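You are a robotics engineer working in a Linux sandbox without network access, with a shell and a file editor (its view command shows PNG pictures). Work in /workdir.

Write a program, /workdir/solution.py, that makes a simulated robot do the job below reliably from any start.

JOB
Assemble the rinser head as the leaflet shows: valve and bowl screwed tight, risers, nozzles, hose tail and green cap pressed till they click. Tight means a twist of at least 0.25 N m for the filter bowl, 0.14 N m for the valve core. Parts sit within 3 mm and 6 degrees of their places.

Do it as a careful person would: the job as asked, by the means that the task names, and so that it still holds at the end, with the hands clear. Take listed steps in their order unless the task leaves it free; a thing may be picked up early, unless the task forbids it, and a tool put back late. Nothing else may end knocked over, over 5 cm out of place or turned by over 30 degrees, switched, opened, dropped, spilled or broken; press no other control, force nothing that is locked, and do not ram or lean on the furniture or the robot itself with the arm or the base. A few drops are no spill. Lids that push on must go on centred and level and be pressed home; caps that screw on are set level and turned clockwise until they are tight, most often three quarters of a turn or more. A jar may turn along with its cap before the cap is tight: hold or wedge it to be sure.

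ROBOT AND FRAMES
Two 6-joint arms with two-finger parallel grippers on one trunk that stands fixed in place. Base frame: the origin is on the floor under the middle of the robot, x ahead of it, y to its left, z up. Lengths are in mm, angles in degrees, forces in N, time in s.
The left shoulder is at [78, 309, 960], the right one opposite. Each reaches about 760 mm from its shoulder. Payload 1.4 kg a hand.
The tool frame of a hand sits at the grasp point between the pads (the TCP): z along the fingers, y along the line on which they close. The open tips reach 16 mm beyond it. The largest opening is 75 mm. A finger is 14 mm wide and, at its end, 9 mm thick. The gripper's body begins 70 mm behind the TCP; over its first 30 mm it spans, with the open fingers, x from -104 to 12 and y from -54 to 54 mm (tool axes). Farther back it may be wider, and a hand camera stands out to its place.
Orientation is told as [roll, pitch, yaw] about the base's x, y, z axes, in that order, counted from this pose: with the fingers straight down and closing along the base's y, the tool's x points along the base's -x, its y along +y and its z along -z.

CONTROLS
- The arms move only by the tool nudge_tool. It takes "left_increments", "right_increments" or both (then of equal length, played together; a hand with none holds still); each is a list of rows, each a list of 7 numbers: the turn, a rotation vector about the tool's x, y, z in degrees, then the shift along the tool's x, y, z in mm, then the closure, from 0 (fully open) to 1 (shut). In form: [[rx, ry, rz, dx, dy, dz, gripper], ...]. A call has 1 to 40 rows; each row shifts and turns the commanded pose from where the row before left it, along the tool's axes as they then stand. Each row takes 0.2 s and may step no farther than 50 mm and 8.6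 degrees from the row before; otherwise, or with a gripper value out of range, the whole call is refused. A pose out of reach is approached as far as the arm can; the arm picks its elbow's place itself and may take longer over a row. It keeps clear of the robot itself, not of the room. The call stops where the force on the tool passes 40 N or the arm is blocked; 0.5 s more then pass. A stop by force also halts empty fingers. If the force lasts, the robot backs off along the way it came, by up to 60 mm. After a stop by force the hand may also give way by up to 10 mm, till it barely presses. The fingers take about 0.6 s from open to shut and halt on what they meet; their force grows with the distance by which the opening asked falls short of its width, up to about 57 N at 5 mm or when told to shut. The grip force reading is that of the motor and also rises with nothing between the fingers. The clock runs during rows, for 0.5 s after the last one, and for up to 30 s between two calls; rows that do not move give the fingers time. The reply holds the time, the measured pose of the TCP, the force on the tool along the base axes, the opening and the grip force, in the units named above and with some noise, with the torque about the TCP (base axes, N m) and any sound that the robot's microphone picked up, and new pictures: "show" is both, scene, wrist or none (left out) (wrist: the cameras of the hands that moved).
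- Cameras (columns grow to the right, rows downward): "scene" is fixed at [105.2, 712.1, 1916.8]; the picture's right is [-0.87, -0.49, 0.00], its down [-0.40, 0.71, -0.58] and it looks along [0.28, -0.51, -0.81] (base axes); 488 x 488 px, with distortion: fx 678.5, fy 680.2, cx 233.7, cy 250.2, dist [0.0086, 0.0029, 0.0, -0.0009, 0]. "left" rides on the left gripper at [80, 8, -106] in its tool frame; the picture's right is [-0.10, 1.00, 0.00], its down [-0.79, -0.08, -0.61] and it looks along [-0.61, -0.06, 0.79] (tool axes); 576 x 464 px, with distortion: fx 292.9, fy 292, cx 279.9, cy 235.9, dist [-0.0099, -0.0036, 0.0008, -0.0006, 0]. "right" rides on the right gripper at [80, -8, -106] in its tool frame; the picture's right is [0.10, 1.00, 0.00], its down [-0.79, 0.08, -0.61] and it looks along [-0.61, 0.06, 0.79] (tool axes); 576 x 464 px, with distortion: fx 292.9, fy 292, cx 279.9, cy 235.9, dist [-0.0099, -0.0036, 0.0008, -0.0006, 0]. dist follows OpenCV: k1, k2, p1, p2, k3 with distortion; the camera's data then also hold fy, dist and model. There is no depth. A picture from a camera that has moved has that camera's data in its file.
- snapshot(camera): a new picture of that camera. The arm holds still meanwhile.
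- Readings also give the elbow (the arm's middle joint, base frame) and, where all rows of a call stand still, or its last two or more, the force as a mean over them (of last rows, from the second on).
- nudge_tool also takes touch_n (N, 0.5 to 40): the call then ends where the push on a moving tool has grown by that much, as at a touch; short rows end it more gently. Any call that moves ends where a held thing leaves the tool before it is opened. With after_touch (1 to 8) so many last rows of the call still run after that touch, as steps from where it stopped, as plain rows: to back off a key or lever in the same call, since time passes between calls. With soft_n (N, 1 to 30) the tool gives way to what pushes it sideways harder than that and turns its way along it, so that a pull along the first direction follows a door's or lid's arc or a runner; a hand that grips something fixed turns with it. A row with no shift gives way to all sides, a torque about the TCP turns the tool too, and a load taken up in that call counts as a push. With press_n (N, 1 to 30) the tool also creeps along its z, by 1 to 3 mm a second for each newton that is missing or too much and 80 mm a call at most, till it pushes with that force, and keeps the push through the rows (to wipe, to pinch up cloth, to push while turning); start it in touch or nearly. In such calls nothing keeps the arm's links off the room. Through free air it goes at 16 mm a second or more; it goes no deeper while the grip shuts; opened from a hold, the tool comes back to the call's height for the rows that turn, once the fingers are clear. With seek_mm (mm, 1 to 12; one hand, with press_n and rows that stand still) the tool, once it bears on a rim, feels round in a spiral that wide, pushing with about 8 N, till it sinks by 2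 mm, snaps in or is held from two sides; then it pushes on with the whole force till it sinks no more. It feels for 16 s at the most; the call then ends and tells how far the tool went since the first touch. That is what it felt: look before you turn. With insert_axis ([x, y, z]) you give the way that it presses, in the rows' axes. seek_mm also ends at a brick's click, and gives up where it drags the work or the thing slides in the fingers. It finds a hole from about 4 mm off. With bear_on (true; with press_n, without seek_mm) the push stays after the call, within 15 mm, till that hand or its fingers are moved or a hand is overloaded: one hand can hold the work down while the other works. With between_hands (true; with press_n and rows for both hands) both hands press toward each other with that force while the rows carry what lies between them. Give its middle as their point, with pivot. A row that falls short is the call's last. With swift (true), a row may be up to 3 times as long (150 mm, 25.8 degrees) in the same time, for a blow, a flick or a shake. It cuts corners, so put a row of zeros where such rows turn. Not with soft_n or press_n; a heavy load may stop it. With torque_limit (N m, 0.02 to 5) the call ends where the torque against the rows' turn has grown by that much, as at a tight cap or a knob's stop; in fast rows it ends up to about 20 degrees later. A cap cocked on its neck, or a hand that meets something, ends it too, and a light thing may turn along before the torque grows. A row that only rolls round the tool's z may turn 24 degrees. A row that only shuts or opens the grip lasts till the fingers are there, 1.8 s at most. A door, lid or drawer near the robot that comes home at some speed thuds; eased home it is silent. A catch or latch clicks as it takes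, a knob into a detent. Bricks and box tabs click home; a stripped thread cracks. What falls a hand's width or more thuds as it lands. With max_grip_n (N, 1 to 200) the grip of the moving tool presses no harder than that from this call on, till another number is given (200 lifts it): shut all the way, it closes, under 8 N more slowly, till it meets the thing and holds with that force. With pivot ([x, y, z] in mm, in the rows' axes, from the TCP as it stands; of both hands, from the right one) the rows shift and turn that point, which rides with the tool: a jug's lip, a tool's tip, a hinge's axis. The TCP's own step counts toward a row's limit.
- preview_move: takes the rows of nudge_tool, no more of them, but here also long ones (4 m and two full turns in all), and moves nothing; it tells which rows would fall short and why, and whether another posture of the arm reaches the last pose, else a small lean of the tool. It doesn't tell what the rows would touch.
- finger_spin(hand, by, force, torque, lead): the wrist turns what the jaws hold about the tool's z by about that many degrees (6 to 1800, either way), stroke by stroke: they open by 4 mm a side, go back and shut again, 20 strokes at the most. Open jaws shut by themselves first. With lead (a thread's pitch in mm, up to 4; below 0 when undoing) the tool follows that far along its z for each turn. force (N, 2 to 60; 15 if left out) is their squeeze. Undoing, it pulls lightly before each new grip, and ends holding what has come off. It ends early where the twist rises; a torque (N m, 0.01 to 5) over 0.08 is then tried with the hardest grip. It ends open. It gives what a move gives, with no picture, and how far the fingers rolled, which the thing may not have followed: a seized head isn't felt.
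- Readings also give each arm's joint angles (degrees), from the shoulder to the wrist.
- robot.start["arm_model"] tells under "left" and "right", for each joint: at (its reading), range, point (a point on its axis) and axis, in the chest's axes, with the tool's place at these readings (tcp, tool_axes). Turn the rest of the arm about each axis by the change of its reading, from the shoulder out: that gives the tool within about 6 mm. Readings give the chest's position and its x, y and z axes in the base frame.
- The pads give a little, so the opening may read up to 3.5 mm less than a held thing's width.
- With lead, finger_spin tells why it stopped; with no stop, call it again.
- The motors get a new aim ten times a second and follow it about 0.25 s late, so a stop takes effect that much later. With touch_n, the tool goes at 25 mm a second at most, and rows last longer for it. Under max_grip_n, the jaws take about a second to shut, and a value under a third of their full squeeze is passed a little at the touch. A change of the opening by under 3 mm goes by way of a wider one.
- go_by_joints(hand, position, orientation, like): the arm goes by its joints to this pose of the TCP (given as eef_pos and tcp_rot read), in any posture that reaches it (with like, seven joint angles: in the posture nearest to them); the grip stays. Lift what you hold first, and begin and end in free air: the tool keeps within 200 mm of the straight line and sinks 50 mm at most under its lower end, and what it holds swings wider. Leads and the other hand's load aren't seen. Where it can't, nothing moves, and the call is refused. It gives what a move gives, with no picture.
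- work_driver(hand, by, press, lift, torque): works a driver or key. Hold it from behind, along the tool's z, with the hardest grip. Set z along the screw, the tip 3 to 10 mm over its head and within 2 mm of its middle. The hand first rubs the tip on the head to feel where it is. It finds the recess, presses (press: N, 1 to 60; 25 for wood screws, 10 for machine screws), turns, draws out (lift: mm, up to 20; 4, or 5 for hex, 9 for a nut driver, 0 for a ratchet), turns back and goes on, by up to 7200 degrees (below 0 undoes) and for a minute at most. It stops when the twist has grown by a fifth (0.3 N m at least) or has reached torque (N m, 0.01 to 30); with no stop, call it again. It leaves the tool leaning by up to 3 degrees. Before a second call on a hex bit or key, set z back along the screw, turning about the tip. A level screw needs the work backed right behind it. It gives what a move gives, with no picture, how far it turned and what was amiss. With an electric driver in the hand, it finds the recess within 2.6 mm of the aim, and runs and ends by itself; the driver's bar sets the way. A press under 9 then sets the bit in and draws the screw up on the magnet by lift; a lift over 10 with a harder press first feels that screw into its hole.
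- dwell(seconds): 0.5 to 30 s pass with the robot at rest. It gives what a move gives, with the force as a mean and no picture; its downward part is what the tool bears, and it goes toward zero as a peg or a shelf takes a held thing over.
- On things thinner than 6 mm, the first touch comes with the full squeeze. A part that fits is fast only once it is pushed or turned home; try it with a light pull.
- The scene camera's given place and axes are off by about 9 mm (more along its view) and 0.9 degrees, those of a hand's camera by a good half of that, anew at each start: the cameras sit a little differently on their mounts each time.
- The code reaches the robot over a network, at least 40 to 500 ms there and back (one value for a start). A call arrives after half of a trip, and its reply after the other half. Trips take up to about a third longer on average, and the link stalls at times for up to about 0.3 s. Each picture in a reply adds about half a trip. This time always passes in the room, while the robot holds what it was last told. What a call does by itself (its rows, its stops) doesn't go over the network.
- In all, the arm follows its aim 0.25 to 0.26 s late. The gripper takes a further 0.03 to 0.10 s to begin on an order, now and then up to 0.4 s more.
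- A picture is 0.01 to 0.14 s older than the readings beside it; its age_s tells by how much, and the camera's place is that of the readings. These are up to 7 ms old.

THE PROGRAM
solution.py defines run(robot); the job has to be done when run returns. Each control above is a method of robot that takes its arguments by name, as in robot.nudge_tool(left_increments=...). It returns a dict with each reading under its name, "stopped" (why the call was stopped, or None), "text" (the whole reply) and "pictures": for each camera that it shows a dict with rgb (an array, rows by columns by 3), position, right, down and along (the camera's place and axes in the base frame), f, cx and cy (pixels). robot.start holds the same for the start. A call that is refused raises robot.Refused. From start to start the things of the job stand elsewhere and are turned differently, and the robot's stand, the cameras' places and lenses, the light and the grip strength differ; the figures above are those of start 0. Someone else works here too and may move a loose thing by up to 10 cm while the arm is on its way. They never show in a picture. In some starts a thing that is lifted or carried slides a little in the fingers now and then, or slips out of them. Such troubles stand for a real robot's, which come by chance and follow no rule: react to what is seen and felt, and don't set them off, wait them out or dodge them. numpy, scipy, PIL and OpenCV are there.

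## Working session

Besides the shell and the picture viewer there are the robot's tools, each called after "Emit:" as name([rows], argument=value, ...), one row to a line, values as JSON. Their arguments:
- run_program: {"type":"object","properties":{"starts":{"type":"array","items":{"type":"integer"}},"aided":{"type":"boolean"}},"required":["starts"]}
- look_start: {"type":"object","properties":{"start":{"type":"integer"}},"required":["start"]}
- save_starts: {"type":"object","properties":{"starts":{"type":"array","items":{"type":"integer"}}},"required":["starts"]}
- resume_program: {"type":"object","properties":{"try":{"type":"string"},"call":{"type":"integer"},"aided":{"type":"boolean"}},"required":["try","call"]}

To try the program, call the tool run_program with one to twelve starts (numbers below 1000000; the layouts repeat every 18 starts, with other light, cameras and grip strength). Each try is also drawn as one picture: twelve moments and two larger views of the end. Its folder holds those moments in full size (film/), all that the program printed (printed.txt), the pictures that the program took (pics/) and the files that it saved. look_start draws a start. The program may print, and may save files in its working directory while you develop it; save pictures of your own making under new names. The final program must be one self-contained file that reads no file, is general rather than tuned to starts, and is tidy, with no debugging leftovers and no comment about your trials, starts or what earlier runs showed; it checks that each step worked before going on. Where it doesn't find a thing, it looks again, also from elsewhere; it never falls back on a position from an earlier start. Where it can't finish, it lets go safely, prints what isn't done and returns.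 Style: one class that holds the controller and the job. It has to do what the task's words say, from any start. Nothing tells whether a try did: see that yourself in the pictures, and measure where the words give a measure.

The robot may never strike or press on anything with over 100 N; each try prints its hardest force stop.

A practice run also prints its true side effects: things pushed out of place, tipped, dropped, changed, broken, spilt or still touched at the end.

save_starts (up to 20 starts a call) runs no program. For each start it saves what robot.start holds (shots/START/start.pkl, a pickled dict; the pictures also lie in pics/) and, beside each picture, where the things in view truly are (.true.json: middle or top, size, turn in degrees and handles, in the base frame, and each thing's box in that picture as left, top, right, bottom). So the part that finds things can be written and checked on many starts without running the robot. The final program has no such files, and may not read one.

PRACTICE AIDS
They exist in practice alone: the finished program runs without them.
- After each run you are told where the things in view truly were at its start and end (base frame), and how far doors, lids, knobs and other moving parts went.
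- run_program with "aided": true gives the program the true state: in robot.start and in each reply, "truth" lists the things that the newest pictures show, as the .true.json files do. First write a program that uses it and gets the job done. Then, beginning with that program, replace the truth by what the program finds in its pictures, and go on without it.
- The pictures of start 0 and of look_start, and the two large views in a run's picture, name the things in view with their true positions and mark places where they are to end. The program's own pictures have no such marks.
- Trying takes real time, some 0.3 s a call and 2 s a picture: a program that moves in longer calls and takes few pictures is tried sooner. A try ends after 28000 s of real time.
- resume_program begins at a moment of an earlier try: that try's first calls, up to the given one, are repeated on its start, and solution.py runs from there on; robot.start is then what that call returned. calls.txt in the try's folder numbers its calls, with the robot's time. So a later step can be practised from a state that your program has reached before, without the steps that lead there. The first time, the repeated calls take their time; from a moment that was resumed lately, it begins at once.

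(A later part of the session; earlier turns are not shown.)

```bash
cd /workdir; cat src/h_job.py
```

```text
    # ------------------------------------------------------------ keeping track of things

    def take_bearings(self, view, kinds=LANDMARKS):
        """Corrects where a hand is thought to be by the nearest landmark that shows well in its view."""
        doubt = 2 * sum(self.eye_doubt(view)) + np.diag([2, 2, 1, 0.02, 0.02, 0.02])
        known = [self.landmarks[kind] for kind in kinds if kind in self.landmarks]
        for thing in sorted(known, key=lambda thing: norm(thing.pose[:3, 3] - self.tool(view.hand)[:3, 3])):
            fit = self.sight(SHAPES[thing.kind], view, thing.pose, doubt, (8, 4, 3, 2, 1.5, 1.5), self.parts)
            change = thing.pose @ inv(fit.pose)
            tip = self.tool(view.hand)[:3, 3]
            if fit.matched > 45 and fit.quality > 0.5 and norm(apply(change, tip) - tip) < 10:
                self.fix[view.hand], view.eye = change @ self.fix[view.hand], change @ view.eye
                return True
        return False

    def views_of(self, point, distance):
        """Yields views of a point from ever other sides, with an empty hand where one can get there."""
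        relief, taken = self.relief(self.held.values()), []
        options = []
        for hand, swing, lean in itertools.product(HANDS, range(-90, 91, 30), range(-15, 46, 15)):
            pose = tool_pose(point, heading(point - SHOULDER[hand]) + swing, lean) @ shift(z=-distance)
            margin = joint_margin(self.motors_for(hand, pose))
            if margin > 3 and room_on(relief, pose[None], hand_at(FULL_GAP), HAND[:, 3])[0] > 25:
                cost = abs(lean) / 15 + abs(swing) / 90 + 10 / margin + 9 * bool(self.held[hand])
                options.append((cost + norm(self.tool(hand)[:3, 3] - point) / 250, hand, pose))
        for _, hand, pose in sorted(options, key=lambda option: option[0]):
            if all(angle_between(pose[:3, 0], other[:3, 0]) > 55 for other in taken):
                taken.append(pose)
                self.gap[hand] = self.gap[hand] if self.held[hand] else FULL_GAP
                self.travel(hand, pose, show="wrist")
                view = self.picture(hand)
                self.take_bearings(view)
                yield view

    def look_for(self, kind, near=None):
        """Finds one more part of a kind: round a point if one is given, else or then all over the bench."""
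        spots = [np.array([x, y, TABLE]) for y in (-330, -110, 110, 330) for x in (420, 580)]
        for spot in spots if near is None else [np.r_[near[:2], TABLE], *spots]:
            views = []
            for view in itertools.islice(self.views_of(spot, 190), 3):
                views.append(view)
                found = self.search(kind, views, 1, spot, 170) if len(views) > 1 else []
                if found:
                    self.parts += found
                    return
        raise Setback(f"a {kind} is nowhere to be seen")

    def forget(self, part):
        self.parts = [other for other in self.parts if other is not part]

    def find_manifold(self):
        """Finds the manifold again after it has been moved."""
        manifold = self.landmarks["manifold"]
        for view in self.views_of(manifold.pose[:3, 3], 210):
            fits = [fit_shape(SHAPES["manifold"], [view], lambda x, pose=pose: pose @ planar(x[0], x[1], x[2], x[3]),
                              [10, 10, 2, 4], (14, 7, 4, 3, 2, 1.5), self.parts)
                    for pose in [manifold.pose, *search_flat("manifold", view)]]
            best = max(fits, key=lambda fit: fit.matched)
            if best.matched > 100 and best.quality > 0.55:
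                manifold.pose = shift(z=TABLE - best.pose[2, 3]) @ best.pose
                for part in self.fitted():
                    part.pose = manifold.pose @ frame(part.seat)
                return
        raise Setback("the manifold is nowhere to be seen")

    def notice_gaps(self, view):
        """Marks as lost the loose parts that the view should show and does not."""
        places = np.array([shift(dx, dy) for dx in range(-8, 9, 4) for dy in range(-8, 9, 4)])
        for part in self.loose():
            if norm(middle_of(part) - view.eye[:3, 3]) < 380:
                net, area = colour_match(part.kind, places @ part.pose, [view], self.things([part]))
                part.lost = part.lost or (area > 150 and net.max() < -0.55 * area)

    def track(self, part, view):
        """Fits a loose part anew to a close view; returns how far it has shifted, or None if it lies otherwise."""
        middle, least = middle_of(part), LEAST_SCORE.get(part.kind, 0.9) - 0.25
        screens = self.screens_near(middle, SIZE[part.kind], [part])
        resting = abs(self.rested(part.kind, part.pose)[2, 3] - part.pose[2, 3]) < 1.5
        same = self.refined(part.kind, part.pose, [view], screens, 0 if resting else 1)
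        other = self.identify(part.kind, [view], np.r_[middle[:2], self.floor_under(middle)], [part])
        best = other if other and other.score > max(same.score + 0.25, least) else same
        if best.score < least:
            part.lost = True
            return None
        change, part.pose = best.pose @ inv(part.pose), best.pose
        return change if best is same and norm(apply(change, middle) - middle) < 8 else None

    def see_in_hand(self, view):
        """Measures how the held part sits between the fingers, where it may have slid or swivelled."""
        part, tool = self.held[view.hand], view.eye @ inv(self.mount(view.hand))
        views = [whole(view)]

        def fitted(guess, doubt):
            fit = fit_shape(SHAPES[part.kind], views, lambda x: tool @ twist(x) @ guess, doubt, (3, 3, 2, 1.5, 1.5))
            return rated(part.kind, fit, views)

        steps = np.array([(dx, 0, dz) for dx in np.arange(-12, 12.1, 1.5) for dz in np.arange(-14, 14.1, 1.4)])
        swivels, slides = np.arange(-42, 43, 6), np.array([frame(step) for step in steps])
        guesses = np.array([slides @ turn(Y * swivel) @ part.gripped for swivel in swivels])
        match = match_map(part.kind, tool @ guesses, views) - 0.004 * norm(steps, axis=1) - 0.002 * np.abs(swivels)[:, None]
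        same = fitted(part.gripped, [1.5, 0.6, 1, 1, 1.5, 1])
        other = fitted(guesses[np.unravel_index(match.argmax(), match.shape)], [3, 0.6, 3, 1, 4, 1])
        best = other if other.score > same.score + 0.12 else same
        part.pose, part.in_hand = best.pose, inv(tool) @ best.pose
        if best is other:
            part.gripped = part.in_hand
        return best

    def see_seat(self, view, step):
        """The frame of the manifold as what carries the step's seat has it, which may stand a little askew."""
        hosts = [part for part in self.fitted() if abs(part.seat[2] + HEIGHT[part.kind] - step.mouth) < 3]
        shape = [Record(**{**vars(solid), "middle": solid.middle + part.seat})
                 for part in hosts for solid in SHAPES[part.kind]]
        manifold = self.landmarks["manifold"].pose
        if not shape:
            return manifold
        fit = fit_shape(shape, [view], lambda x: manifold @ frame(step.place) @ planar(*x) @ frame(-step.place),
                        [1.5, 1.5, 0.5, 0.7], (5, 3, 2, 1.5), [p for p in self.things(hosts) if p.kind != "board"])
        return fit.pose if fit.matched > 25 and fit.quality > 0.4 else manifold

    def see_fitted(self, part, view):
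        """The height over its seat at which a fitted part shows, or None if it does not show there."""
        manifold, views = self.landmarks["manifold"].pose, [whole(view)]
        screens = self.screens_near(middle_of(part), 30, [part])
        poses = np.array([manifold @ frame(part.seat + Z * rise) for rise in np.arange(-8, 12.1, 0.5)])
        pose = poses[match_map(part.kind, [poses], views, screens).argmax()]
        fit = fit_shape(SHAPES[part.kind], views, lambda x: pose @ frame(x), [0.5, 0.5, 3], (3, 2, 1.5), screens)
        shown = rated(part.kind, fit, views, screens).score > LEAST_SCORE.get(part.kind, 0.9) - 0.35
        return (inv(manifold) @ fit.pose)[2, 3] - part.seat[2] if shown else None

    # ------------------------------------------------------------ picking up and putting down

    def way_back(self, tool):
        """The way back from a tool pose along which the camera keeps the part in sight, per mm of height."""
        return tool[:3, 2] / tool[2, 2] if tool[2, 0] > 0.1 and tool[2, 2] < -0.5 else Z

    def opening(self, part, tool, width):
        """The widest useful opening of the fingers round a part that keeps them clear of other things."""
        relief = self.relief([part])
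        gaps = np.minimum(width + 2 * np.array([10, 8, 6, LEAST_SPARE]), FULL_GAP)
        rooms = np.array([room_on(relief, tool[None], hand_at(gap + 3), HAND[:, 3])[0] for gap in gaps])
        return gaps[np.argmax(rooms >= min(rooms.max(), 4) - 0.5)]

    def grip(self, hand, part, width):
        """Shuts the fingers on a part and makes sure that they have it."""
        opening = self.gap[hand]
        self.set_gap(hand, 0)
        if not -6 < self.reading[hand + "_finger_gap"] - width < 3.5:
            self.set_gap(hand, opening)
            raise Setback(f"the fingers missed the {part.kind}")
        self.held[hand], part.width = part, width
        part.in_hand = inv(self.tool(hand)) @ part.pose

    def pick(self, move):
        """Looks at a part from just above, and lifts it if it still lies as the move has it."""
        hand, part, way = move.hand, move.part, self.way_back(move.pick)
        self.gap[hand] = min(move.grasp.width + 30, FULL_GAP)
        self.travel(hand, frame(way * 55) @ move.pick, show="wrist")
        view = self.picture(hand)
        self.take_bearings(view)
        change = self.track(part, view)
        self.notice_gaps(view)
        if change is None or any(other.lost for other in self.parts):
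            return False
        goal = change @ move.pick
        self.gap[hand] = self.opening(part, goal, move.grasp.width)
        self.approach(hand, goal, way, (30, 12, 4))
        if self.slide(hand, goal, 5) or norm(self.tool(hand)[:3, 3] - goal[:3, 3]) > 7:
            raise Setback(f"the fingers met something beside the {part.kind}")
        self.grip(hand, part, move.grasp.width)
        part.in_hand = part.gripped = centred(inv(self.tool(hand)) @ goal @ inv(move.grasp.pose), move.grasp)
        self.follow(hand, self.sweep(hand, [self.joints(hand), self.raised(hand, self.tool(hand), 35)], 12), show="wrist")
        self.see_in_hand(self.picture(hand))
        return True

    def best_hold(self, hand, poses, fitting=False):
        """Which of these poses the held part can best be brought to as it sits in the fingers, or None."""
        part = self.held[hand]
        grasp = Record(pose=inv(part.in_hand), width=part.width, fits=True)
        cost = self.hold_costs(hand, [grasp], poses, self.relief([part]), fitting, leeway=2.5)[0][0]
        return poses[cost.argmin()] if np.isfinite(cost.min()) else None

    def put(self, hand, place=None):
        """Sets the held part down: at the place if it still can be, else wherever there is room."""
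        part = self.held[hand]

        def choices():
            if place is not None:
                yield spins_of(part.kind, place)
            relief = self.relief([part])
            for stance in (np.eye(4), turn(Y * 90))[:1 if part.kind in ("bar", "seal") else 2]:
                yield from (spins_of(part.kind, pose) for pose in self.free_places(part.kind, stance, relief))
            yield from (turns_of(part.kind, pose) for pose in self.free_places(part.kind, part.pose, relief))

        place = next((pose for pose in (self.best_hold(hand, poses) for poses in choices()) if pose is not None), None)
        if place is None:
            raise Setback(f"there is no place to put the {part.kind} down")
        self.travel(hand, shift(z=30) @ place @ inv(part.in_hand), show="wrist")
        view = self.picture(hand)
        self.see_in_hand(view)
        self.take_bearings(view)
        goal = place @ inv(part.in_hand)
        self.approach(hand, goal, Z, (10,))
        self.slide(hand, shift(z=-3) @ goal, 2.5)
        self.push(hand, part.in_hand[:3, 3], (1, 0), 1)
        part.pose = frame((self.tool(hand) @ part.in_hand - place)[:3, 3] * [1, 1, 0]) @ place
        self.release(hand)

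    def release(self, hand, **options):
        """Opens the fingers and draws them back from the part."""
        part, self.held[hand] = self.held[hand], None
        self.set_gap(hand, self.opening(part, self.tool(hand), part.width))
        self.draw_back(hand, **options)

    def draw_back(self, hand, **options):
        tool = self.tool(hand)
        stations = [self.raised(hand, frame(self.way_back(tool) * rise) @ tool, 0) for rise in (0, 20, 55)]
        self.follow(hand, self.sweep(hand, stations, 12), **options)

    # ------------------------------------------------------------ fitting

    def line_up(self, hand, step):
        """Brings the held part just over its seat; returns the frame there in which it has to go straight down."""
        part, manifold = self.held[hand], self.landmarks["manifold"].pose
        pose = self.best_hold(hand, shift(z=0.6 * step.slack) @ self.seat_poses(step, manifold), True)
        if pose is None:
            raise Setback(f"the {part.kind} sits awry in the fingers")
        spin = frame(axes=(inv(manifold) @ pose)[:3, :3])
        top = max(step.mouth, heights_on(self.relief([part]), pose[:3, 3])[0] - TABLE)
        seat = manifold @ shift(*step.place[:2])
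        self.travel(hand, seat @ shift(z=top + 22) @ spin @ inv(part.in_hand), show="wrist")
        for heights in ((top + 8, step.mouth + 8)[:1 + (top > step.mouth + 5)], ()):
            view = self.picture(hand)
            self.see_in_hand(view)
            if not self.take_bearings(view, ["manifold"]):
                self.landmarks["manifold"].lost = True
                raise Setback("the manifold is not where it was")
            part.pose = self.tool(hand) @ part.in_hand
            seat = self.see_seat(view, step) @ shift(*step.place[:2])
            self.approach(hand, seat @ spin @ inv(part.in_hand), Z, heights, show="wrist")
        return seat @ spin, frame(axes=seat[:3, :3].T) @ frame(-seat[:3, 3])

    def enter(self, hand, step):
        """Lowers the held part into its seat; where it lands on the rim, it is lifted and tried a little aside."""
        part = self.held[hand]
        stance, to_seat = self.line_up(hand, step)
        span = np.arange(-6, 6.1, 0.5)
        spots = np.stack(np.meshgrid(span, span, 0.0), -1).reshape(-1, 3)
        along = spots @ unit((to_seat @ self.tool(hand))[:3, 0] * [1, 1, 0])
        belief = (1 + along ** 2 / 9 + (norm(spots, axis=1) ** 2 - along ** 2) / 4) ** -3
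        catches = 1 / (1 + (norm(spots[:, None] - spots, axis=-1) / 1.4) ** 6)
        low = step.place[2] + step.slack

        def foot():
            return (to_seat @ self.tool(hand) @ part.in_hand)[:3, 3]

        for _ in range(10):
            spot = spots[(catches @ belief).argmax()]
            goal = frame(to_seat[:3, :3].T @ spot) @ stance @ inv(part.in_hand)
            for height in (5, 4, 3.5, 3, 2.5):
                self.approach(hand, goal, Z, (step.mouth + height,))
                if height < 5 and norm((foot() - spot)[:2]) < 0.7:
                    break
            self.slide(hand, shift(z=max(low - 3, step.mouth - 10)) @ goal, 1.5)
            if foot()[2] < (step.mouth + max(low, step.mouth - 9)) / 2:
                goal = shift(z=low - 3 - foot()[2]) @ self.tool(hand)
                self.slide(hand, goal, 1.5)
                return foot()[2] - step.place[2]
            belief *= 1 - 0.85 / (1 + (norm((spots - foot())[:, :2], axis=1) / 1.4) ** 6)
            self.slide(hand, shift(z=step.mouth + 8) @ goal, 4)
        self.slide(hand, shift(z=step.mouth + 25) @ goal, 8)
        raise Setback(f"the {part.kind} does not find its way in")

    def press(self, hand, clicks):
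        """Pushes the held part down ever harder till so many clicks have taken."""
        foot, last = self.held[hand].in_hand[:3, 3], 2
        for force in (8, 13, 18, 24, 30):
            if self.clicks >= clicks or self.push(hand, foot, (last, force), 4):
                break
            last = force
        self.push(hand, foot, (min(last, 12), 0), 3)

    def fit(self, hand, step):
        """Takes the held part to its seat, clicks it home if it is that sort, and looks whether it sits there."""
        part, clicks = self.held[hand], self.clicks + (step.manner == "click")
        self.enter(hand, step)
        part.step, part.seat, part.fast = step, step.place.copy(), False
        part.pose = self.landmarks["manifold"].pose @ frame(part.seat)
        self.press(hand, clicks)
        self.release(hand, show="wrist")
        view = self.picture(hand)
        self.take_bearings(view, ["manifold"])
        rise = self.see_fitted(part, view)
        if rise is None:
            part.step, part.seat, part.lost = None, None, True
            raise Setback(f"the {part.kind} did not stay in its seat")
        part.fast = step.manner != "screw"

    # ------------------------------------------------------------ screwing

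    def stroke_for(self, part):
        """The hand and its tool poses for the longest easy clockwise stroke on a fitted part."""
        relief, ways = self.relief([part]), []
        grasps = [grasp for grasp in GRASPS[part.kind] if grasp.fits and grasp.pose[2, 2] < -0.6]
        poses = np.array([part.pose @ turn(-Z * spin) for spin in range(0, 360, 6)])
        for hand in HANDS:
            costs, tools = self.hold_costs(hand, grasps, poses, relief)
            for grasp, cost, row in zip(grasps, costs, tools):
                order = np.roll(np.arange(len(cost)), -cost.argmax())
                for easy, run in itertools.groupby(order, lambda k, cost=cost: cost[k] < 9):
                    run = list(run)
                    if easy and len(run) > 3:
                        ways.append((cost[run].mean() + grasp.cost + 200 / len(run), hand, grasp, row[run]))
        if not ways:
            raise Setback(f"no grasp can turn the {part.kind}")
        return min(ways, key=lambda way: way[0])[1:]

    def twist_on(self, hand, part):
        """The twist with which the held part resists a clockwise turn."""
        lever = (self.tool(hand)[:3, 3] - part.pose[:3, 3]) / 1000
        return (self.reading[hand + "_wrist_torque"] + np.cross(lever, self.reading[hand + "_ft_force"]))[2]

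    # ------------------------------------------------------------ the job

    def tidy_up(self):
        """Empties the hands, and finds again whatever is not where it was thought to be."""
        for hand in HANDS:
            part = self.held[hand]
            if part and part.seat is not None:
                self.release(hand)
            elif part:
                self.put(hand)
        if self.landmarks["manifold"].lost:
            self.find_manifold()
            self.landmarks["manifold"].lost = False
        for part in [part for part in self.parts if part.lost]:
            self.forget(part)
            self.look_for(part.kind, middle_of(part))

    def advance(self, step):
        """Does the next thing that a step of the leaflet needs; returns whether the step is done."""
        self.tidy_up()
        part = next((part for part in self.fitted() if part.step is step), None)
        if part:
            if not part.fast:
                self.tighten(part)
            return part.fast
        if not any(part.kind == step.kind for part in self.loose()):
            self.look_for(step.kind)
        move = self.next_move(step)
        if self.pick(move):
            if move.final:
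                self.fit(move.hand, step)
            else:
                self.put(move.hand, move.place)
        return False

    def carry_out(self, step):
        trouble = Setback("it takes too many moves")
        for _ in range(16):
            try:
                if self.advance(step):
                    return
            except Setback as setback:
                trouble = setback
        raise trouble
```

```bash
cd /workdir; cat src/a_geometry.py src/c_grasps.py
```

```text
import itertools
import re
from types import SimpleNamespace as Record

import cv2
import numpy as np
from scipy.optimize import least_squares
from scipy.spatial.transform import Rotation

# ---------------------------------------------------------------- frames (4 x 4, mm and degrees)

X, Y, Z = np.eye(3)
HANDS = ("left", "right")
FINGERS_DOWN = np.diag([-1.0, 1.0, -1.0])
inv = np.linalg.inv
norm = np.linalg.norm


def unit(v):
    v = np.asarray(v, float)
    return v / np.maximum(norm(v, axis=-1, keepdims=True), 1e-9)


def frame(place=(0, 0, 0), axes=np.eye(3)):
    pose = np.eye(4)
    pose[:3, :3], pose[:3, 3] = axes, place
    return pose


def turn(vector):
    return frame(axes=cv2.Rodrigues(np.radians(np.array(vector, float)))[0])


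def shift(x=0.0, y=0.0, z=0.0):
    return frame((x, y, z))


def twist(step):
    """The frame shifted by step[:3] and turned by the rotation vector step[3:]."""
    return frame(step[:3]) @ turn(step[3:])


def untwist(pose):
    return np.r_[pose[:3, 3], Rotation.from_matrix(pose[:3, :3]).as_rotvec(degrees=True)]


def planar(x, y, z, yaw):
    return shift(x, y, z) @ turn(Z * yaw)


def apply(pose, points):
    return np.asarray(points, float) @ pose[:3, :3].T + pose[:3, 3]


def heading(v):
    return np.degrees(np.arctan2(v[1], v[0]))


def angle_between(a, b):
    return np.degrees(np.arccos(np.clip(unit(a) @ unit(b), -1, 1)))


def ring(count):
    a = np.arange(count) * 2 * np.pi / count
    return np.c_[np.cos(a), np.sin(a), np.zeros(count)]


# ---------------------------------------------------------------- the arms

SIDE = {"left": -1, "right": 1}
SHOULDER = {hand: np.array([60.0, -300.0 * SIDE[hand], 960.0]) for hand in HANDS}
UPPER_ARM, FOREARM, ELBOW_STEP, WRIST_LINK, SHOULDER_STEP = 264.0, 245.0, 60.0, 74.0, 20.0
WRIST_TO_TCP = np.array([44.4, 0.0, 166.2])
JOINT_LOW = np.array([-148.0, -88, 30, -88, 2, -118])
JOINT_HIGH = np.array([173.0, 118, 175, 88, 178, 118])
JOINT_LAG = np.array([0.25, 0.75, 0.55, 0.37, 0.43, 0.4])  # how far friction keeps a joint from its aim
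BACKLASH = np.array([0.16, 0.06, 0.02, 0.01, 0.03, 0.05])
USUAL_BIAS = np.array([0, -0.2, 0, 0, 0, 0])
STIFFNESS = np.array([80, 80, 80, 10, 10, 10]) * 1000 * np.radians(1) ** 2  # N mm of work per square degree
JOINT_PLAY = np.array([0.1, 0.1, 0.05, 0.1, 0.18, 0.1])  # what is left unknown of a joint's angle


def forward(hand, q):
    side = SIDE[hand]
    pitch = np.radians(np.cumsum(q[1:4]))
    sin, cos = np.sin(pitch), np.cos(pitch)
    out = SHOULDER_STEP + UPPER_ARM * sin[0] + FOREARM * sin[1] - ELBOW_STEP * cos[1] + WRIST_LINK * sin[2]
    up = UPPER_ARM * cos[0] + FOREARM * cos[1] + ELBOW_STEP * sin[1] + WRIST_LINK * cos[2]
    wrist = planar(*SHOULDER[hand], side * q[0]) @ shift(out, 0, up) @ turn(Y * sum(q[1:4]))
    return wrist @ turn(X * side * (q[4] - 90)) @ turn(Z * side * q[5]) @ frame(WRIST_TO_TCP)


def inverse(hand, pose):
    """Joint angles for one pose or a stack of poses; NaN where out of reach."""
    side, axes = SIDE[hand], pose[..., :3, :3]
    wrist = pose[..., :3, 3] - SHOULDER[hand] - axes @ WRIST_TO_TCP
    swing = np.arctan2(wrist[..., 1], wrist[..., 0])
    sin, cos = np.sin(swing)[..., None], np.cos(swing)[..., None]
    ahead = cos * axes[..., 0, :] + sin * axes[..., 1, :]
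    aside = cos * axes[..., 1, :] - sin * axes[..., 0, :]
    pitch = np.arctan2(ahead[..., 2], axes[..., 2, 2]) % (2 * np.pi)
    out = np.hypot(wrist[..., 0], wrist[..., 1]) - SHOULDER_STEP - WRIST_LINK * np.sin(pitch)
    up = wrist[..., 2] - WRIST_LINK * np.cos(pitch)
    lower = np.hypot(FOREARM, ELBOW_STEP)
    stretch = (out ** 2 + up ** 2 - UPPER_ARM ** 2 - lower ** 2) / (2 * UPPER_ARM * lower)
    bend = np.arccos(np.where(np.abs(stretch) <= 1, stretch, np.nan))
    shoulder = np.arctan2(out, up) - np.arctan2(lower * np.sin(bend), UPPER_ARM + lower * np.cos(bend))
    elbow = bend + np.arctan2(ELBOW_STEP, FOREARM)
    yaw = np.pi / 2 - side * np.arcsin(np.clip(aside[..., 2], -1, 1))
    roll = side * np.arctan2(aside[..., 0], aside[..., 1])
    return np.degrees(np.stack([side * swing, shoulder, elbow, pitch - shoulder - elbow, yaw, roll], -1))


def joint_margin(q):
    return np.nan_to_num(np.minimum(q - JOINT_LOW, JOINT_HIGH - q).min(-1), nan=-99.0)


def tool_pose(place, azimuth, lean=0.0, roll=0.0):
    """The fingers point down, their tips leaning toward the azimuth; the camera is behind them at roll 0."""
    return planar(*place, azimuth) @ turn(-Y * lean) @ frame(axes=FINGERS_DOWN) @ turn(Z * roll)


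def slopes_of(function, count, step=0.01):
    """The value of a vector function at zero, and its derivatives there."""
    value = function(np.zeros(count))
    return value, np.stack([function(step * way) - value for way in np.eye(count)], 1) / step


def bent(q, lag):
    """The links' angles for the motors' angles q, which trail their aim by lag: sag under gravity, and backlash."""
    r, sag = np.radians(q), np.zeros(np.shape(q))
    sag[..., 1], sag[..., 2] = 0.59 * np.sin(r[..., 1]) - 0.49, 0.44
    sag[..., 3] = 0.92 * np.sin(r[..., 1:4].sum(-1)) - 0.14 * np.cos(r[..., 5]) - 0.27
    sag[..., 4] = 0.61 * np.cos(r[..., 4]) + 0.17 * np.sin(r[..., 5])
    return q + sag - BACKLASH * np.tanh(2 * np.nan_to_num(lag) / JOINT_LAG)


def true_forward(hand, q, error):
    """The tool's pose for an arm whose error holds six joint offsets and a shift of its base."""
    return frame(error[6:9]) @ forward(hand, q + error[:6])


def error_prior(hand):
    """Information on an arm's error: it turns the tool by degrees, but shifts it by little."""
    q = inverse(hand, tool_pose(SHOULDER[hand] + [320, 0, -40], 0))
    slopes = slopes_of(lambda error: true_forward(hand, q, error)[:3, 3], 9)[1]
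    return slopes.T @ slopes / 2.0 ** 2 + np.diag(np.array([0.7, 0.35, 0.25, 2.8, 2.5, 2.5, 14, 4, 1.2]) ** -2)


# ---------------------------------------------------------------- the hand's shape, and the ways to hold a part

FULL_GAP = 75.0
LEAST_SPARE = 4.0  # between an open finger and the part
PARK = {hand: tool_pose((270, -470 * SIDE[hand], 1000), 0) for hand in HANDS}


def box_points(low, high, step):
    """Points over the faces of a box."""
    spans = [np.linspace(a, b, int(np.ceil((b - a) / step)) + 1) for a, b in zip(low, high)]
    points = np.stack(np.meshgrid(*spans), -1).reshape(-1, 3)
    return points[((points == low) | (points == high)).any(1)]


def hand_points():
    """Points on the shut hand in the tool's frame: x, y, z, the room that each needs, and its finger's side."""
    rows = []
    for z in (16, 9, 1, -8, -18, -30, -43, -57):
        back, thick = np.interp(-z, [-16, 0, 33, 70], [-6, -16, -46, -78]), np.interp(-z, [-16, 14, 52], [6, 10, 22])
        rows += [(x, side * y, z, np.interp(-z, [-16, 0, 30], [0, 1, 4]), side)
                 for x in np.linspace(back, 7, int((7 - back) / 11) + 2) for y in (0, thick) for side in (1, -1)]
    body = np.vstack([box_points((-104, -56, -100), (12, 56, -70), 15), box_points((66, -20, -124), (94, 20, -92), 16),
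                      box_points((12, -12, -150), (70, 12, -110), 24), box_points((-90, -46, -215), (2, 46, -125), 46)])
    return np.vstack([rows, np.c_[body, np.tile([6, 0], (len(body), 1))]])


HAND = hand_points()


def hand_at(gap):
    return HAND[:, :3] + HAND[:, 4:] * Y * gap / 2


# Where a part is pinched: height on its axis, width there, and how much less good than the best place that is.
PINCHES = {"riser": ((46, 16, 0), (32, 16, 1)), "nozzle": ((13.5, 18, 0),), "cartridge": ((45, 30, 0), (30, 30, 1)),
           "bowl": ((46, 48, 0), (32, 48, 1)), "core": ((23, 25, 0),), "cap": ((14, 34, 0),),
           "tail": ((21, 20, 0), (36, 12, 2)), "seal": ((2, 48, 0),)}


def grasps_of(kind):
    """The ways to hold a part: the tool's pose in the part's frame, the width, a cost, and if it can be fitted so."""
    grasps, body = [], HAND[HAND[:, 2] < -60, :3]

    def add(pose, width, cost, fits, depths):
        for depth in depths:
            tool = pose @ shift(z=-depth)
            if distance_to(SHAPES[kind], apply(tool, body)).min() > 8:
                grasps.append(Record(pose=tool, width=width, fits=fits, cost=cost + 0.08 * depth + max(depth - 11, 0)))

    if kind == "bar":
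        for along, lean, tip in itertools.product(range(-75, 76, 25), range(-30, 51, 10), range(-28, 29, 7)):
            pose = shift(along, 0, 15) @ turn(X * tip) @ tool_pose((0, 0, 0), 0, lean)
            cost = abs(along) / 30 + (lean / 35) ** 2 + abs(tip) / 4
            add(pose, 26 + abs(tip) / 5, cost, tip == along == 0, (8, 12) if tip else (3, 8))
        return grasps
    depths = {"seal": (11, 14), "nozzle": (4, 8, 11, 12.5)}.get(kind, (3, 7, 11))
    for (height, width, cost), lean in itertools.product(PINCHES[kind], np.arange(-180, 180, 7.5)):
        steep = min(abs(lean), 180 - abs(lean)) if kind == "seal" else 0
        add(tool_pose((0, 0, height), 0, lean), width, cost + (steep / 20) ** 2, True, depths)
    if kind not in ("seal", "cap"):
        add(shift(z=HEIGHT[kind] / 2) @ turn(X * 90), HEIGHT[kind], 3, False, (3, 7, 11))
    return grasps


GRASPS = {kind: grasps_of(kind) for kind in PARTS}


def any_pinches(part):
    """Ways to take a part from above just as it lies, good only for moving it."""
    grasps, middle = [], middle_of(part)
    for azimuth, lean, depth in itertools.product(range(0, 360, 15), range(-30, 46, 15), (7, 11)):
        tool = inv(part.pose) @ tool_pose(middle, azimuth, lean)
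        across = apply(inv(tool), CORNERS[part.kind])[:, 1]
        if np.ptp(across) < FULL_GAP - 10:
            grasps.append(Record(pose=tool @ shift(0, (across.min() + across.max()) / 2, -depth), width=np.ptp(across),
                                 fits=False, cost=np.ptp(across) / 5 + 0.08 * depth))
    return grasps


def centred(in_hand, grasp):
    """A part's pose in the tool's frame, once the shutting fingers have centred it and turned it square to them."""
    miss = untwist(in_hand @ grasp.pose)
    return twist(miss * [1, 0, 1, 0, 1, 0]) @ inv(grasp.pose)


def spins_of(kind, pose):
    """The part's pose, turned about its own axis in every way that looks the same."""
    if kind == "bar":
        return np.array([pose, pose @ turn(Z * 180)])
    level = np.degrees(np.arctan2(pose[2, 1], pose[2, 0])) if abs(pose[2, 2]) < 0.99 else -heading(pose[:, 0])
    return np.array([pose @ turn(Z * (level + spin)) for spin in range(0, 360, 10)])


def turns_of(kind, pose):
    """The part's pose, turned about the vertical as far as it keeps to the same patch of floor."""
    middle = apply(pose, Z * HEIGHT[kind] / 2)
    yaws = range(0, 360, 15 if kind != "bar" and abs(pose[2, 2]) > 0.9 else 180)
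    return np.array([frame(middle) @ turn(Z * yaw) @ frame(-middle) @ pose for yaw in yaws])


def seat(kind, at, foot, mouth, manner, slack=0.0):
    """Where a part goes on the manifold: the heights over the deck of its foot there, and of what it enters.

    The fingers may let go of it by the slack short of that.
    """
    return Record(kind=kind, place=np.array([*at, DECK + foot]), mouth=DECK + mouth, manner=manner, slack=slack)


LEAFLET = (*(seat("riser", port, -12.6, 1.8, "click") for port in RISER_PORTS),
           seat("bar", (0, 46), 35.4, 47.4, "rest"),
           *(seat("nozzle", (x, 46), 53.4, 61.4, "click", 1.5) for x in sorted(BAR_HOLES, key=abs)),
           seat("seal", NECK, 0, 11, "rest", 5),
           seat("cartridge", NECK, -0.6, 14.4, "rest"),
           seat("bowl", NECK, 7.4, 11, "screw"),
           seat("core", VALVE_BOSS, -4.6, 6.3, "screw"),
           seat("cap", VALVE_BOSS, 21.5, 31, "click"),
           seat("tail", HOSE_PORT, -11.6, 1.8, "click"))

# Where the left hand's camera looks from at first (x, y, z, azimuth, lean); the right one mirrors it.
SURVEY = ((330, 430, 1000, 0, 0), (500, 440, 990, 10, 22), (440, 430, 960, -80, -10), (430, 230, 960, -75, -5),
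          (500, 170, 990, -20, 25), (340, 150, 1000, -15, 0), (430, 150, 960, 65, 0))

RELIEF_CORNER, RELIEF_CELL, RELIEF_RINGS = np.array([100.0, -700.0]), 2.0, (0, 4, 8, 16)


def heights_on(relief, points):
    """Heights under points, each the greatest within one of the rings; far below where nothing is known."""
    return sample(relief, (points[..., :2] - RELIEF_CORNER) / RELIEF_CELL, cv2.INTER_NEAREST)


def room_on(relief, poses, points, needs):
    """For each pose, by how much points that ride with it clear the relief, beyond what they need."""
    placed = points.astype(np.float32) @ np.swapaxes(poses[:, :3, :3], 1, 2).astype(np.float32) + poses[:, None, :3, 3]
    over = placed[..., 2:] - heights_on(relief, placed)
    return (np.maximum(over, np.float32([-99, 1.5, 5, 10])).min(-1) - needs).min(-1)


def sounds_in(text):
    return [sound.strip() for line in re.findall(r"heard: (.*)", text) for sound in line.split(",")]


class Setback(Exception):
    """A step went otherwise than meant; the job looks again and tries anew."""
```

```bash
cd /workdir; cat src/f_motion.py src/g_plan.py
```

```text
    # ------------------------------------------------------------ moving

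    def motors_for(self, hand, poses):
        """The motors' angles that truly put the tool at these poses."""
        q = inverse(hand, frame(-self.error[hand][6:9]) @ inv(self.fix[hand]) @ poses) - self.error[hand][:6]
        return 2 * q - bent(q, 0)

    def pose_at(self, hand, q):
        return self.fix[hand] @ true_forward(hand, bent(q, 0), self.error[hand])

    def play(self, hand, aims, **options):
        """Sends the arm's aim through these poses; returns why it stopped, if it did."""
        rows, last = [], self.aim[hand]
        for aim in aims:
            step = untwist(inv(last) @ aim)
            count = int(max(norm(step[:3]) / 48, norm(step[3:]) / 8.4)) + 1
            for between in [last @ twist(step * k / count) for k in range(1, count + 1)]:
                row = untwist(inv(last) @ between)
                rows.append(([*map(float, np.roll(row, 3)), 1 - self.gap[hand] / FULL_GAP], between))
                last = between
        while rows:
            chunk, rows = rows[:40], rows[40:]
            chosen = {name: value for name, value in options.items() if name != "show" or not rows}
            self.reading = self.robot.nudge_tool(**{hand + "_increments": [row for row, _ in chunk]}, **chosen)
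            self.aim[hand] = chunk[-1][1]
            sounds = sounds_in(self.reading["text"])
            self.clicks += sounds.count("snap") - sounds.count("pop")
            if self.reading["stopped"]:
                self.aim[hand] = self.tool_reading(hand)
            self.check_hold(hand)
            if self.reading["stopped"]:
                return self.reading["stopped"]
        return None

    def check_hold(self, hand):
        part = self.held[hand]
        if part and self.reading[hand + "_finger_gap"] < 0.4 * part.width:
            self.held[hand] = None
            if part.seat is None:
                part.pose, part.lost = self.rested(part.kind, self.tool(hand) @ part.in_hand), True
            raise Setback(f"the {part.kind} slipped out of the fingers")

    def follow(self, hand, path, loads=0.0, **options):
        """Moves the joints along a path of angles, each one aimed ahead by what friction and loads hold it back."""
        aims, anchor = [], self.motors_for(hand, self.tool(hand))
        for q, load in zip(path, loads * np.ones(np.shape(path))):
            moves = np.abs(q - anchor) > 0.12
            self.sense[hand] = np.where(moves, np.sign(q - anchor), self.sense[hand])
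            anchor = np.where(moves, q, anchor)
            aims.append(forward(hand, q + load + self.bias[hand] + self.sense[hand] * (JOINT_LAG + BACKLASH)))
        return self.play(hand, aims + aims[-1:], **options)

    def line(self, hand, start, goal, step):
        """Joint angles along the straight way between two poses, or None if some are out of reach."""
        way = untwist(inv(start) @ goal)
        count = int(max(norm(way[:3]), 5 * norm(way[3:])) / step) + 1
        path = self.motors_for(hand, np.array([start @ twist(way * k / count) for k in range(1, count + 1)]))
        return path if joint_margin(path).min() > -8 else None

    def slide(self, hand, goal, step=12, **options):
        """Moves the tool straight to a pose, by so many mm a row."""
        path = self.line(hand, self.tool(hand), goal, step)
        if path is None:
            raise Setback("a place is out of reach")
        return self.follow(hand, path, **options)

    def approach(self, hand, goal, way, heights, **options):
        """Comes toward a pose along a way through free air, in steps that each make up for the last one's miss."""
        for height in heights:
            pose = frame(way * height) @ goal
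            stop = self.slide(hand, pose, 8, **(options if height == heights[-1] else {}))
            if stop or norm(self.tool(hand)[:3, 3] - pose[:3, 3]) > 12:
                raise Setback(f"the {hand} hand met something")
            miss = self.motors_for(hand, pose) - self.motors_for(hand, self.tool(hand))
            self.bias[hand] = np.clip(self.bias[hand] + 0.6 * np.nan_to_num(miss), -1.2, 1.2)

    def load(self, hand, point, force, torque=0.0):
        """How far to aim the joints ahead to push down at a point of the tool, and to twist clockwise about it."""
        q = self.joints(hand)
        start = forward(hand, q)

        def work(change):
            pose = forward(hand, q + change)
            return np.array([-force * apply(pose, point)[2] - 1000 * torque * np.radians(untwist(pose @ inv(start))[5])])

        return slopes_of(work, 6)[1][0] / STIFFNESS

    def push(self, hand, point, forces, rows=3, **options):
        """Takes the push at a point of the tool from one force to another, with nothing sideways."""
        q = self.motors_for(hand, self.tool(hand)) + self.bias[hand]
        loads = np.outer(np.linspace(*forces, rows + 1)[1:], self.load(hand, point, 1.0))
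        return self.play(hand, [forward(hand, q + load) for load in loads], **options)

    def sweep(self, hand, stations, step):
        """Joint angles through some postures, the tool moving by about so many mm a row."""
        path = []
        for start, goal in zip(stations, stations[1:]):
            poses = [forward(hand, start + (goal - start) * share) for share in np.linspace(0, 1, 7)]
            ways = [untwist(inv(a) @ b) for a, b in zip(poses, poses[1:])]
            count = int(6 * max(max(norm(way[:3]), 5.5 * norm(way[3:])) for way in ways) / step) + 1
            path += [start + (goal - start) * k / count for k in range(1, count + 1)]

    def travel(self, hand, goal, **options):
        """Takes the tool to a pose by the lowest way that clears everything, with the other arm parked."""
        other = HANDS[1 - HANDS.index(hand)]
        if goal is not PARK[hand] and norm(self.tool(other)[:3, 3] - PARK[other][:3, 3]) > 60:
            self.travel(other, PARK[other])
        self.fix[hand], self.bias[hand] = np.eye(4), USUAL_BIAS
        part, start = self.held[hand], self.tool(hand)
        points, needs = hand_at(max(self.reading[hand + "_finger_gap"], self.gap[hand]) + 10), HAND[:, 3]
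        if part:
            points = np.vstack([points, apply(part.in_hand, CORNERS[part.kind][::4])])
            needs = np.r_[needs, np.zeros(len(points) - len(needs))]
        relief, ways = self.relief([part]), []
        ends = min(12, room_on(relief, np.array([start, goal]), points, needs).min() - 1)
        for level in (0, *range(830, 1011, 30)):
            stations = [self.raised(hand, start, max(level - start[2, 3], 0)), self.raised(hand, goal, max(level - goal[2, 3], 0))]
            path = self.sweep(hand, [self.joints(hand), *stations, self.raised(hand, goal, 0)], 28 if part else 42)
            room = room_on(relief, np.array([self.pose_at(hand, q) for q in self.sweep(hand, stations, 15)]), points, needs)
            ways.append((min(room.min(), 14 if level else ends), path))
            if room.min() >= (14 if level else max(ends, 5)):
                ways = ways[-1:]
                break
        stop = self.follow(hand, max(ways, key=lambda way: way[0])[1], **options)
        if stop:
            raise Setback(f"the {hand} arm was stopped on its way ({stop})")

    def raised(self, hand, pose, by):
        """Joint angles for a pose raised by so much, and drawn toward the shoulder if it has to be."""
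        inward = unit((SHOULDER[hand] - pose[:3, 3]) * [1, 1, 0])
        for back in (0, 10, 25, 50):
            q = self.motors_for(hand, frame(Z * by + inward * back) @ pose)
            if joint_margin(q) > -3:
                return q
        return np.clip(q, JOINT_LOW, JOINT_HIGH) if np.isfinite(q).all() else self.joints(hand)

    def set_gap(self, hand, gap, **options):
        self.gap[hand] = float(np.clip(gap, 0, FULL_GAP))
        self.play(hand, [self.aim[hand]] * 2, **options)

    def picture(self, hand):
        """A developed view from a hand's camera, from the last reply if that holds one."""
        if hand not in (self.reading.get("pictures") or {}):
            self.play(hand, [self.aim[hand]], show="wrist")
        return self.develop(self.raw_view(hand))

    def survey(self):
        """Looks over the bench with both hands, and learns their calibration from it."""
        views = []
        for hand in HANDS:
            self.travel(hand, PARK[hand])
        for hand in HANDS:
            for x, y, z, azimuth, lean in SURVEY:
                self.travel(hand, tool_pose((x, -y * SIDE[hand], z), -azimuth * SIDE[hand], lean), show="wrist")
                views.append(self.raw_view(hand))
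        for hand in HANDS:
            self.know_camera([view for view in views if view.hand == hand])
        self.calibrate([self.develop(view) for view in views])
        return views

    # ------------------------------------------------------------ planning

    def relief(self, but=()):
        """A height map of the bench with its things and the leaflet's stand, widened by each ring."""
        xs = RELIEF_CORNER[0] + RELIEF_CELL * np.arange(380)
        heights = np.tile(np.clip(TABLE + 2 * (xs - BENCH[1, 0]), TABLE, 1010), (700, 1)).astype(np.float32)
        solids = []
        for thing in self.things(but):
            for solid in (s for s in SHAPES[thing.kind] if s.half[2] > 0):
                points = apply(thing.pose, hull_of(solid))
                solids.append((points[:, 2].max(), (points[:, :2] - RELIEF_CORNER) / RELIEF_CELL))
        for top, cells in sorted(solids, key=lambda solid: solid[0]):
            cv2.fillConvexPoly(heights, cv2.convexHull(np.round(16 * cells).astype(np.int32)), float(top), shift=4)
        sizes = [2 * int(ring_size / RELIEF_CELL) + 1 for ring_size in RELIEF_RINGS]
        return np.dstack([cv2.dilate(heights, cv2.getStructuringElement(cv2.MORPH_ELLIPSE, (n, n))) for n in sizes])

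    def hold_costs(self, hand, grasps, poses, relief, fitting=False, leeway=0.0):
        """For each grasp and each pose of a part, how awkward that is for the hand, and the tool's pose."""
        tools = poses @ np.array([grasp.pose for grasp in grasps])[:, None]
        q = self.motors_for(hand, tools)
        margin = np.minimum(joint_margin(q), joint_margin(self.motors_for(hand, shift(z=30) @ tools)) + 3)
        lean = np.degrees(np.arccos(np.clip(-tools[..., 2, 2], -1, 1)))
        tip = np.degrees(np.arcsin(np.clip(np.abs(tools[..., 2, 1]), 0, 1)))
        cost = (lean / 32) ** 2 + (tip / 12) ** 2 + (np.maximum(18 - margin, 0) / 9) ** 2 + (q[..., 5] / 120) ** 2
        cost += (np.maximum(tools[..., 2, 0], 0) / 0.4) ** 2 + fitting * ((lean / 16) ** 2 + (tip / 2) ** 2)
        cost[(margin < 2 - leeway) | (lean > 85) | (tip > 35)] = np.inf
        if fitting:
            cost[[not grasp.fits for grasp in grasps]] = np.inf
        widths, aloft = np.array([grasp.width for grasp in grasps]), HAND[:, 2] < -5
        for width in np.unique(widths):
            for spare in (LEAST_SPARE, 0, 2 * LEAST_SPARE):
                mine, points = np.isfinite(cost) & (widths == width)[:, None], hand_at(min(width + 2 * spare, FULL_GAP))
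                if mine.any() and spare == LEAST_SPARE:
                    room = room_on(relief, tools[mine], points, HAND[:, 3])
                    cost[mine] += np.where(room < -0.5 - leeway, np.inf, (np.maximum(4 - room, 0) / 2.5) ** 2)
                elif mine.any() and spare:
                    room = room_on(relief, tools[mine], points[aloft], HAND[aloft, 3])
                    cost[mine] += (np.clip(10 - room, 0, 12) / 6) ** 2
                elif mine.any():
                    cost[mine] += np.where(room_on(relief, tools[mine], points[~aloft], 0) < -0.5 - leeway, np.inf, 0)
        return cost, tools

    def holds(self, hand, grasps, poses, relief, fitting=False):
        """For each grasp of a part that may have any of these poses, the least cost and the tool's pose for it."""
        cost, tools = self.hold_costs(hand, grasps, poses, relief, fitting)
        best = np.arange(len(cost)), cost.argmin(1)
        return cost[best], tools[best]

    def free_places(self, kind, stance, relief, away_from=None):
        """Poses in which a part could be put down so tilted, within both hands' reach where possible."""
        stance, lying = frame(axes=stance[:3, :3]), stance[2, 2] < 0.9
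        grid = np.stack(np.meshgrid(np.arange(350, 600, 8.0), np.arange(-220, 221, 8.0), TABLE), -1).reshape(-1, 3)
        grid[:, 2] = self.floor_under(grid)
        far = np.max([norm((grid - SHOULDER[hand])[:, :2], axis=1) for hand in HANDS], 0)
        if away_from is not None:
            far += 4 * np.maximum(170 - norm((grid - away_from)[:, :2], axis=1), 0)
        places = []
        if kind == "seal" and "board" in self.landmarks:
            places = [self.rested(kind, self.landmarks["board"].pose @ shift(x, -78)) for x in (-110, -60, 60, 110)]
            places = [pose for pose in places if heights_on(relief, apply(pose, CORNERS[kind]))[:, 2].max() < pose[2, 3] + 1]
        for yaw in range(0, 180, 30) if kind == "bar" else range(0, 360, 45) if lying else (0,):
            axes = turn(Z * yaw) @ stance @ shift(z=-HEIGHT[kind] / 2)
            cover = apply(axes, CORNERS[kind][::3])
            if kind == "bar":
                feet = apply(axes, CORNERS[kind][::3] * [0.4, 1, 1])
            else:
                feet = np.vstack([cover, cover + 7 * unit(cover * [1, 1, 0])])
            flat = np.abs(heights_on(relief, grid[:, None] + feet)[..., 0] - grid[:, 2:]).max(1) < 1
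            above = heights_on(relief, grid[:, None] + cover) - grid[:, 2, None, None]
            crowd = heights_on(relief, grid[:, None] + (RADIUS[kind] + 22) * ring(12))[..., -1] - grid[:, 2:]
            inland = inland_at(self.inland, grid[:, None] + cover).min(1)
            cost = far + 3 * np.clip(crowd, 0, 40).mean(1) + 3 * np.maximum(110 - inland, 0)
            cost[~flat | (above[..., 2].max(1) > 1) | (inland < (25 if kind == "bar" else 60))] = np.inf
            for _ in range(1 if lying else 2 if kind == "bar" else 3):
                if np.isfinite(cost.min()):
                    spot = grid[cost.argmin()]
                    places.append(self.rested(kind, frame(spot) @ axes))
                    cost[norm(grid - spot, axis=1) < 60] = np.inf
        return places

    def seat_poses(self, step, manifold):
        """The poses in which a part may be let go of at its seat; a far bar has to come a little askew."""
        pose = manifold @ frame(step.place + Z * step.slack)
        tips = (0, -2, 2, -4, 4, -6, 6) if step.kind == "bar" else (0,)
        return np.concatenate([spins_of(step.kind, pose @ turn(X * tip)) for tip in tips])

    def stop_at(self, grasps, poses, relief, fitting=False):
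        """A place in a chain of moves, with each hand's holds there."""
        return Record(pose=poses[0], fitting=fitting, rest=np.inf, move=None,
                      holds={hand: self.holds(hand, grasps, poses, relief, fitting) for hand in HANDS})

    def link(self, part, grasps, start, goals):
        """Gives a stop the move to one of the goals that leaves the least cost to the end."""
        own = np.array([grasp.cost for grasp in grasps])
        for goal, hand in itertools.product(goals, HANDS):
            cost = own + start.holds[hand][0] + goal.holds[hand][0] + goal.rest + 6
            best = cost.argmin()
            if goal is not start and cost[best] < start.rest:
                start.rest, start.move = cost[best], Record(
                    part=part, hand=hand, grasp=grasps[best], pick=start.holds[hand][1][best], cost=cost[best],
                    place=goal.holds[hand][1][best] @ inv(grasps[best].pose), final=goal.fitting)

    def move_toward(self, part, step, without=()):
        """The first move of the best chain of moves that takes a part to its seat by way of free places, or None."""
        relief, grasps = self.relief([part, *without]), GRASPS[part.kind]
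        source = self.stop_at(grasps, spins_of(part.kind, part.pose), relief)
        if np.isinf([source.holds[hand][0] for hand in HANDS]).all():
            return None
        stops = [self.stop_at(grasps, self.seat_poses(step, self.landmarks["manifold"].pose), relief, True)]
        stops[0].rest = 0
        for lying, enough in ((None, 13), (False, 30), (True, np.inf)):
            if lying is not None and not (lying and part.kind in ("bar", "seal")):
                stops += [self.stop_at(grasps, spins_of(part.kind, pose), relief)
                          for pose in self.free_places(part.kind, turn(Y * 90 * lying), relief)]
            for start in [*stops[1:], *stops[1:], source]:
                self.link(part, grasps, start, stops)
            if source.rest < enough:
                break
        return source.move

    def move_aside(self, part, away_from):
        """The best move that takes a part, just as it lies, to a free place far enough from a point, or None."""
        relief, grasps = self.relief([part]), any_pinches(part)
        stops = [self.stop_at(grasps, turns_of(part.kind, pose), relief)
                 for pose in self.free_places(part.kind, part.pose, relief, away_from)]
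        for stop in stops:
            stop.rest = 0
        source = self.stop_at(grasps, part.pose[None], relief)
        self.link(part, grasps, source, stops)
        return source.move

    def next_move(self, step):
        """What to move next for a step of the leaflet: one of its parts, or else what is in the way of one."""
        mine = [part for part in self.loose() if part.kind == step.kind]
        mine.sort(key=lambda part: norm(middle_of(part)[:2] - SHOULDER["right"][:2]) + 300 * (part.pose[2, 2] < 0.9))
        for part in mine:
            move = self.move_toward(part, step)
            if move:
                return move
        for part in mine:
            near = sorted(self.loose(), key=lambda other: norm(middle_of(other) - middle_of(part)))[1:5]
            for group in [*([other] for other in near), near[:2], near]:
                if self.move_toward(part, step, group):
                    moves = (self.move_aside(other, middle_of(part)) for other in group)
                    move = next(filter(None, moves), None)
                    if move:
                        return move
            move = self.move_aside(part, middle_of(part))
            if move:
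                return move
        raise Setback(f"no grasp reaches the {step.kind}")
```

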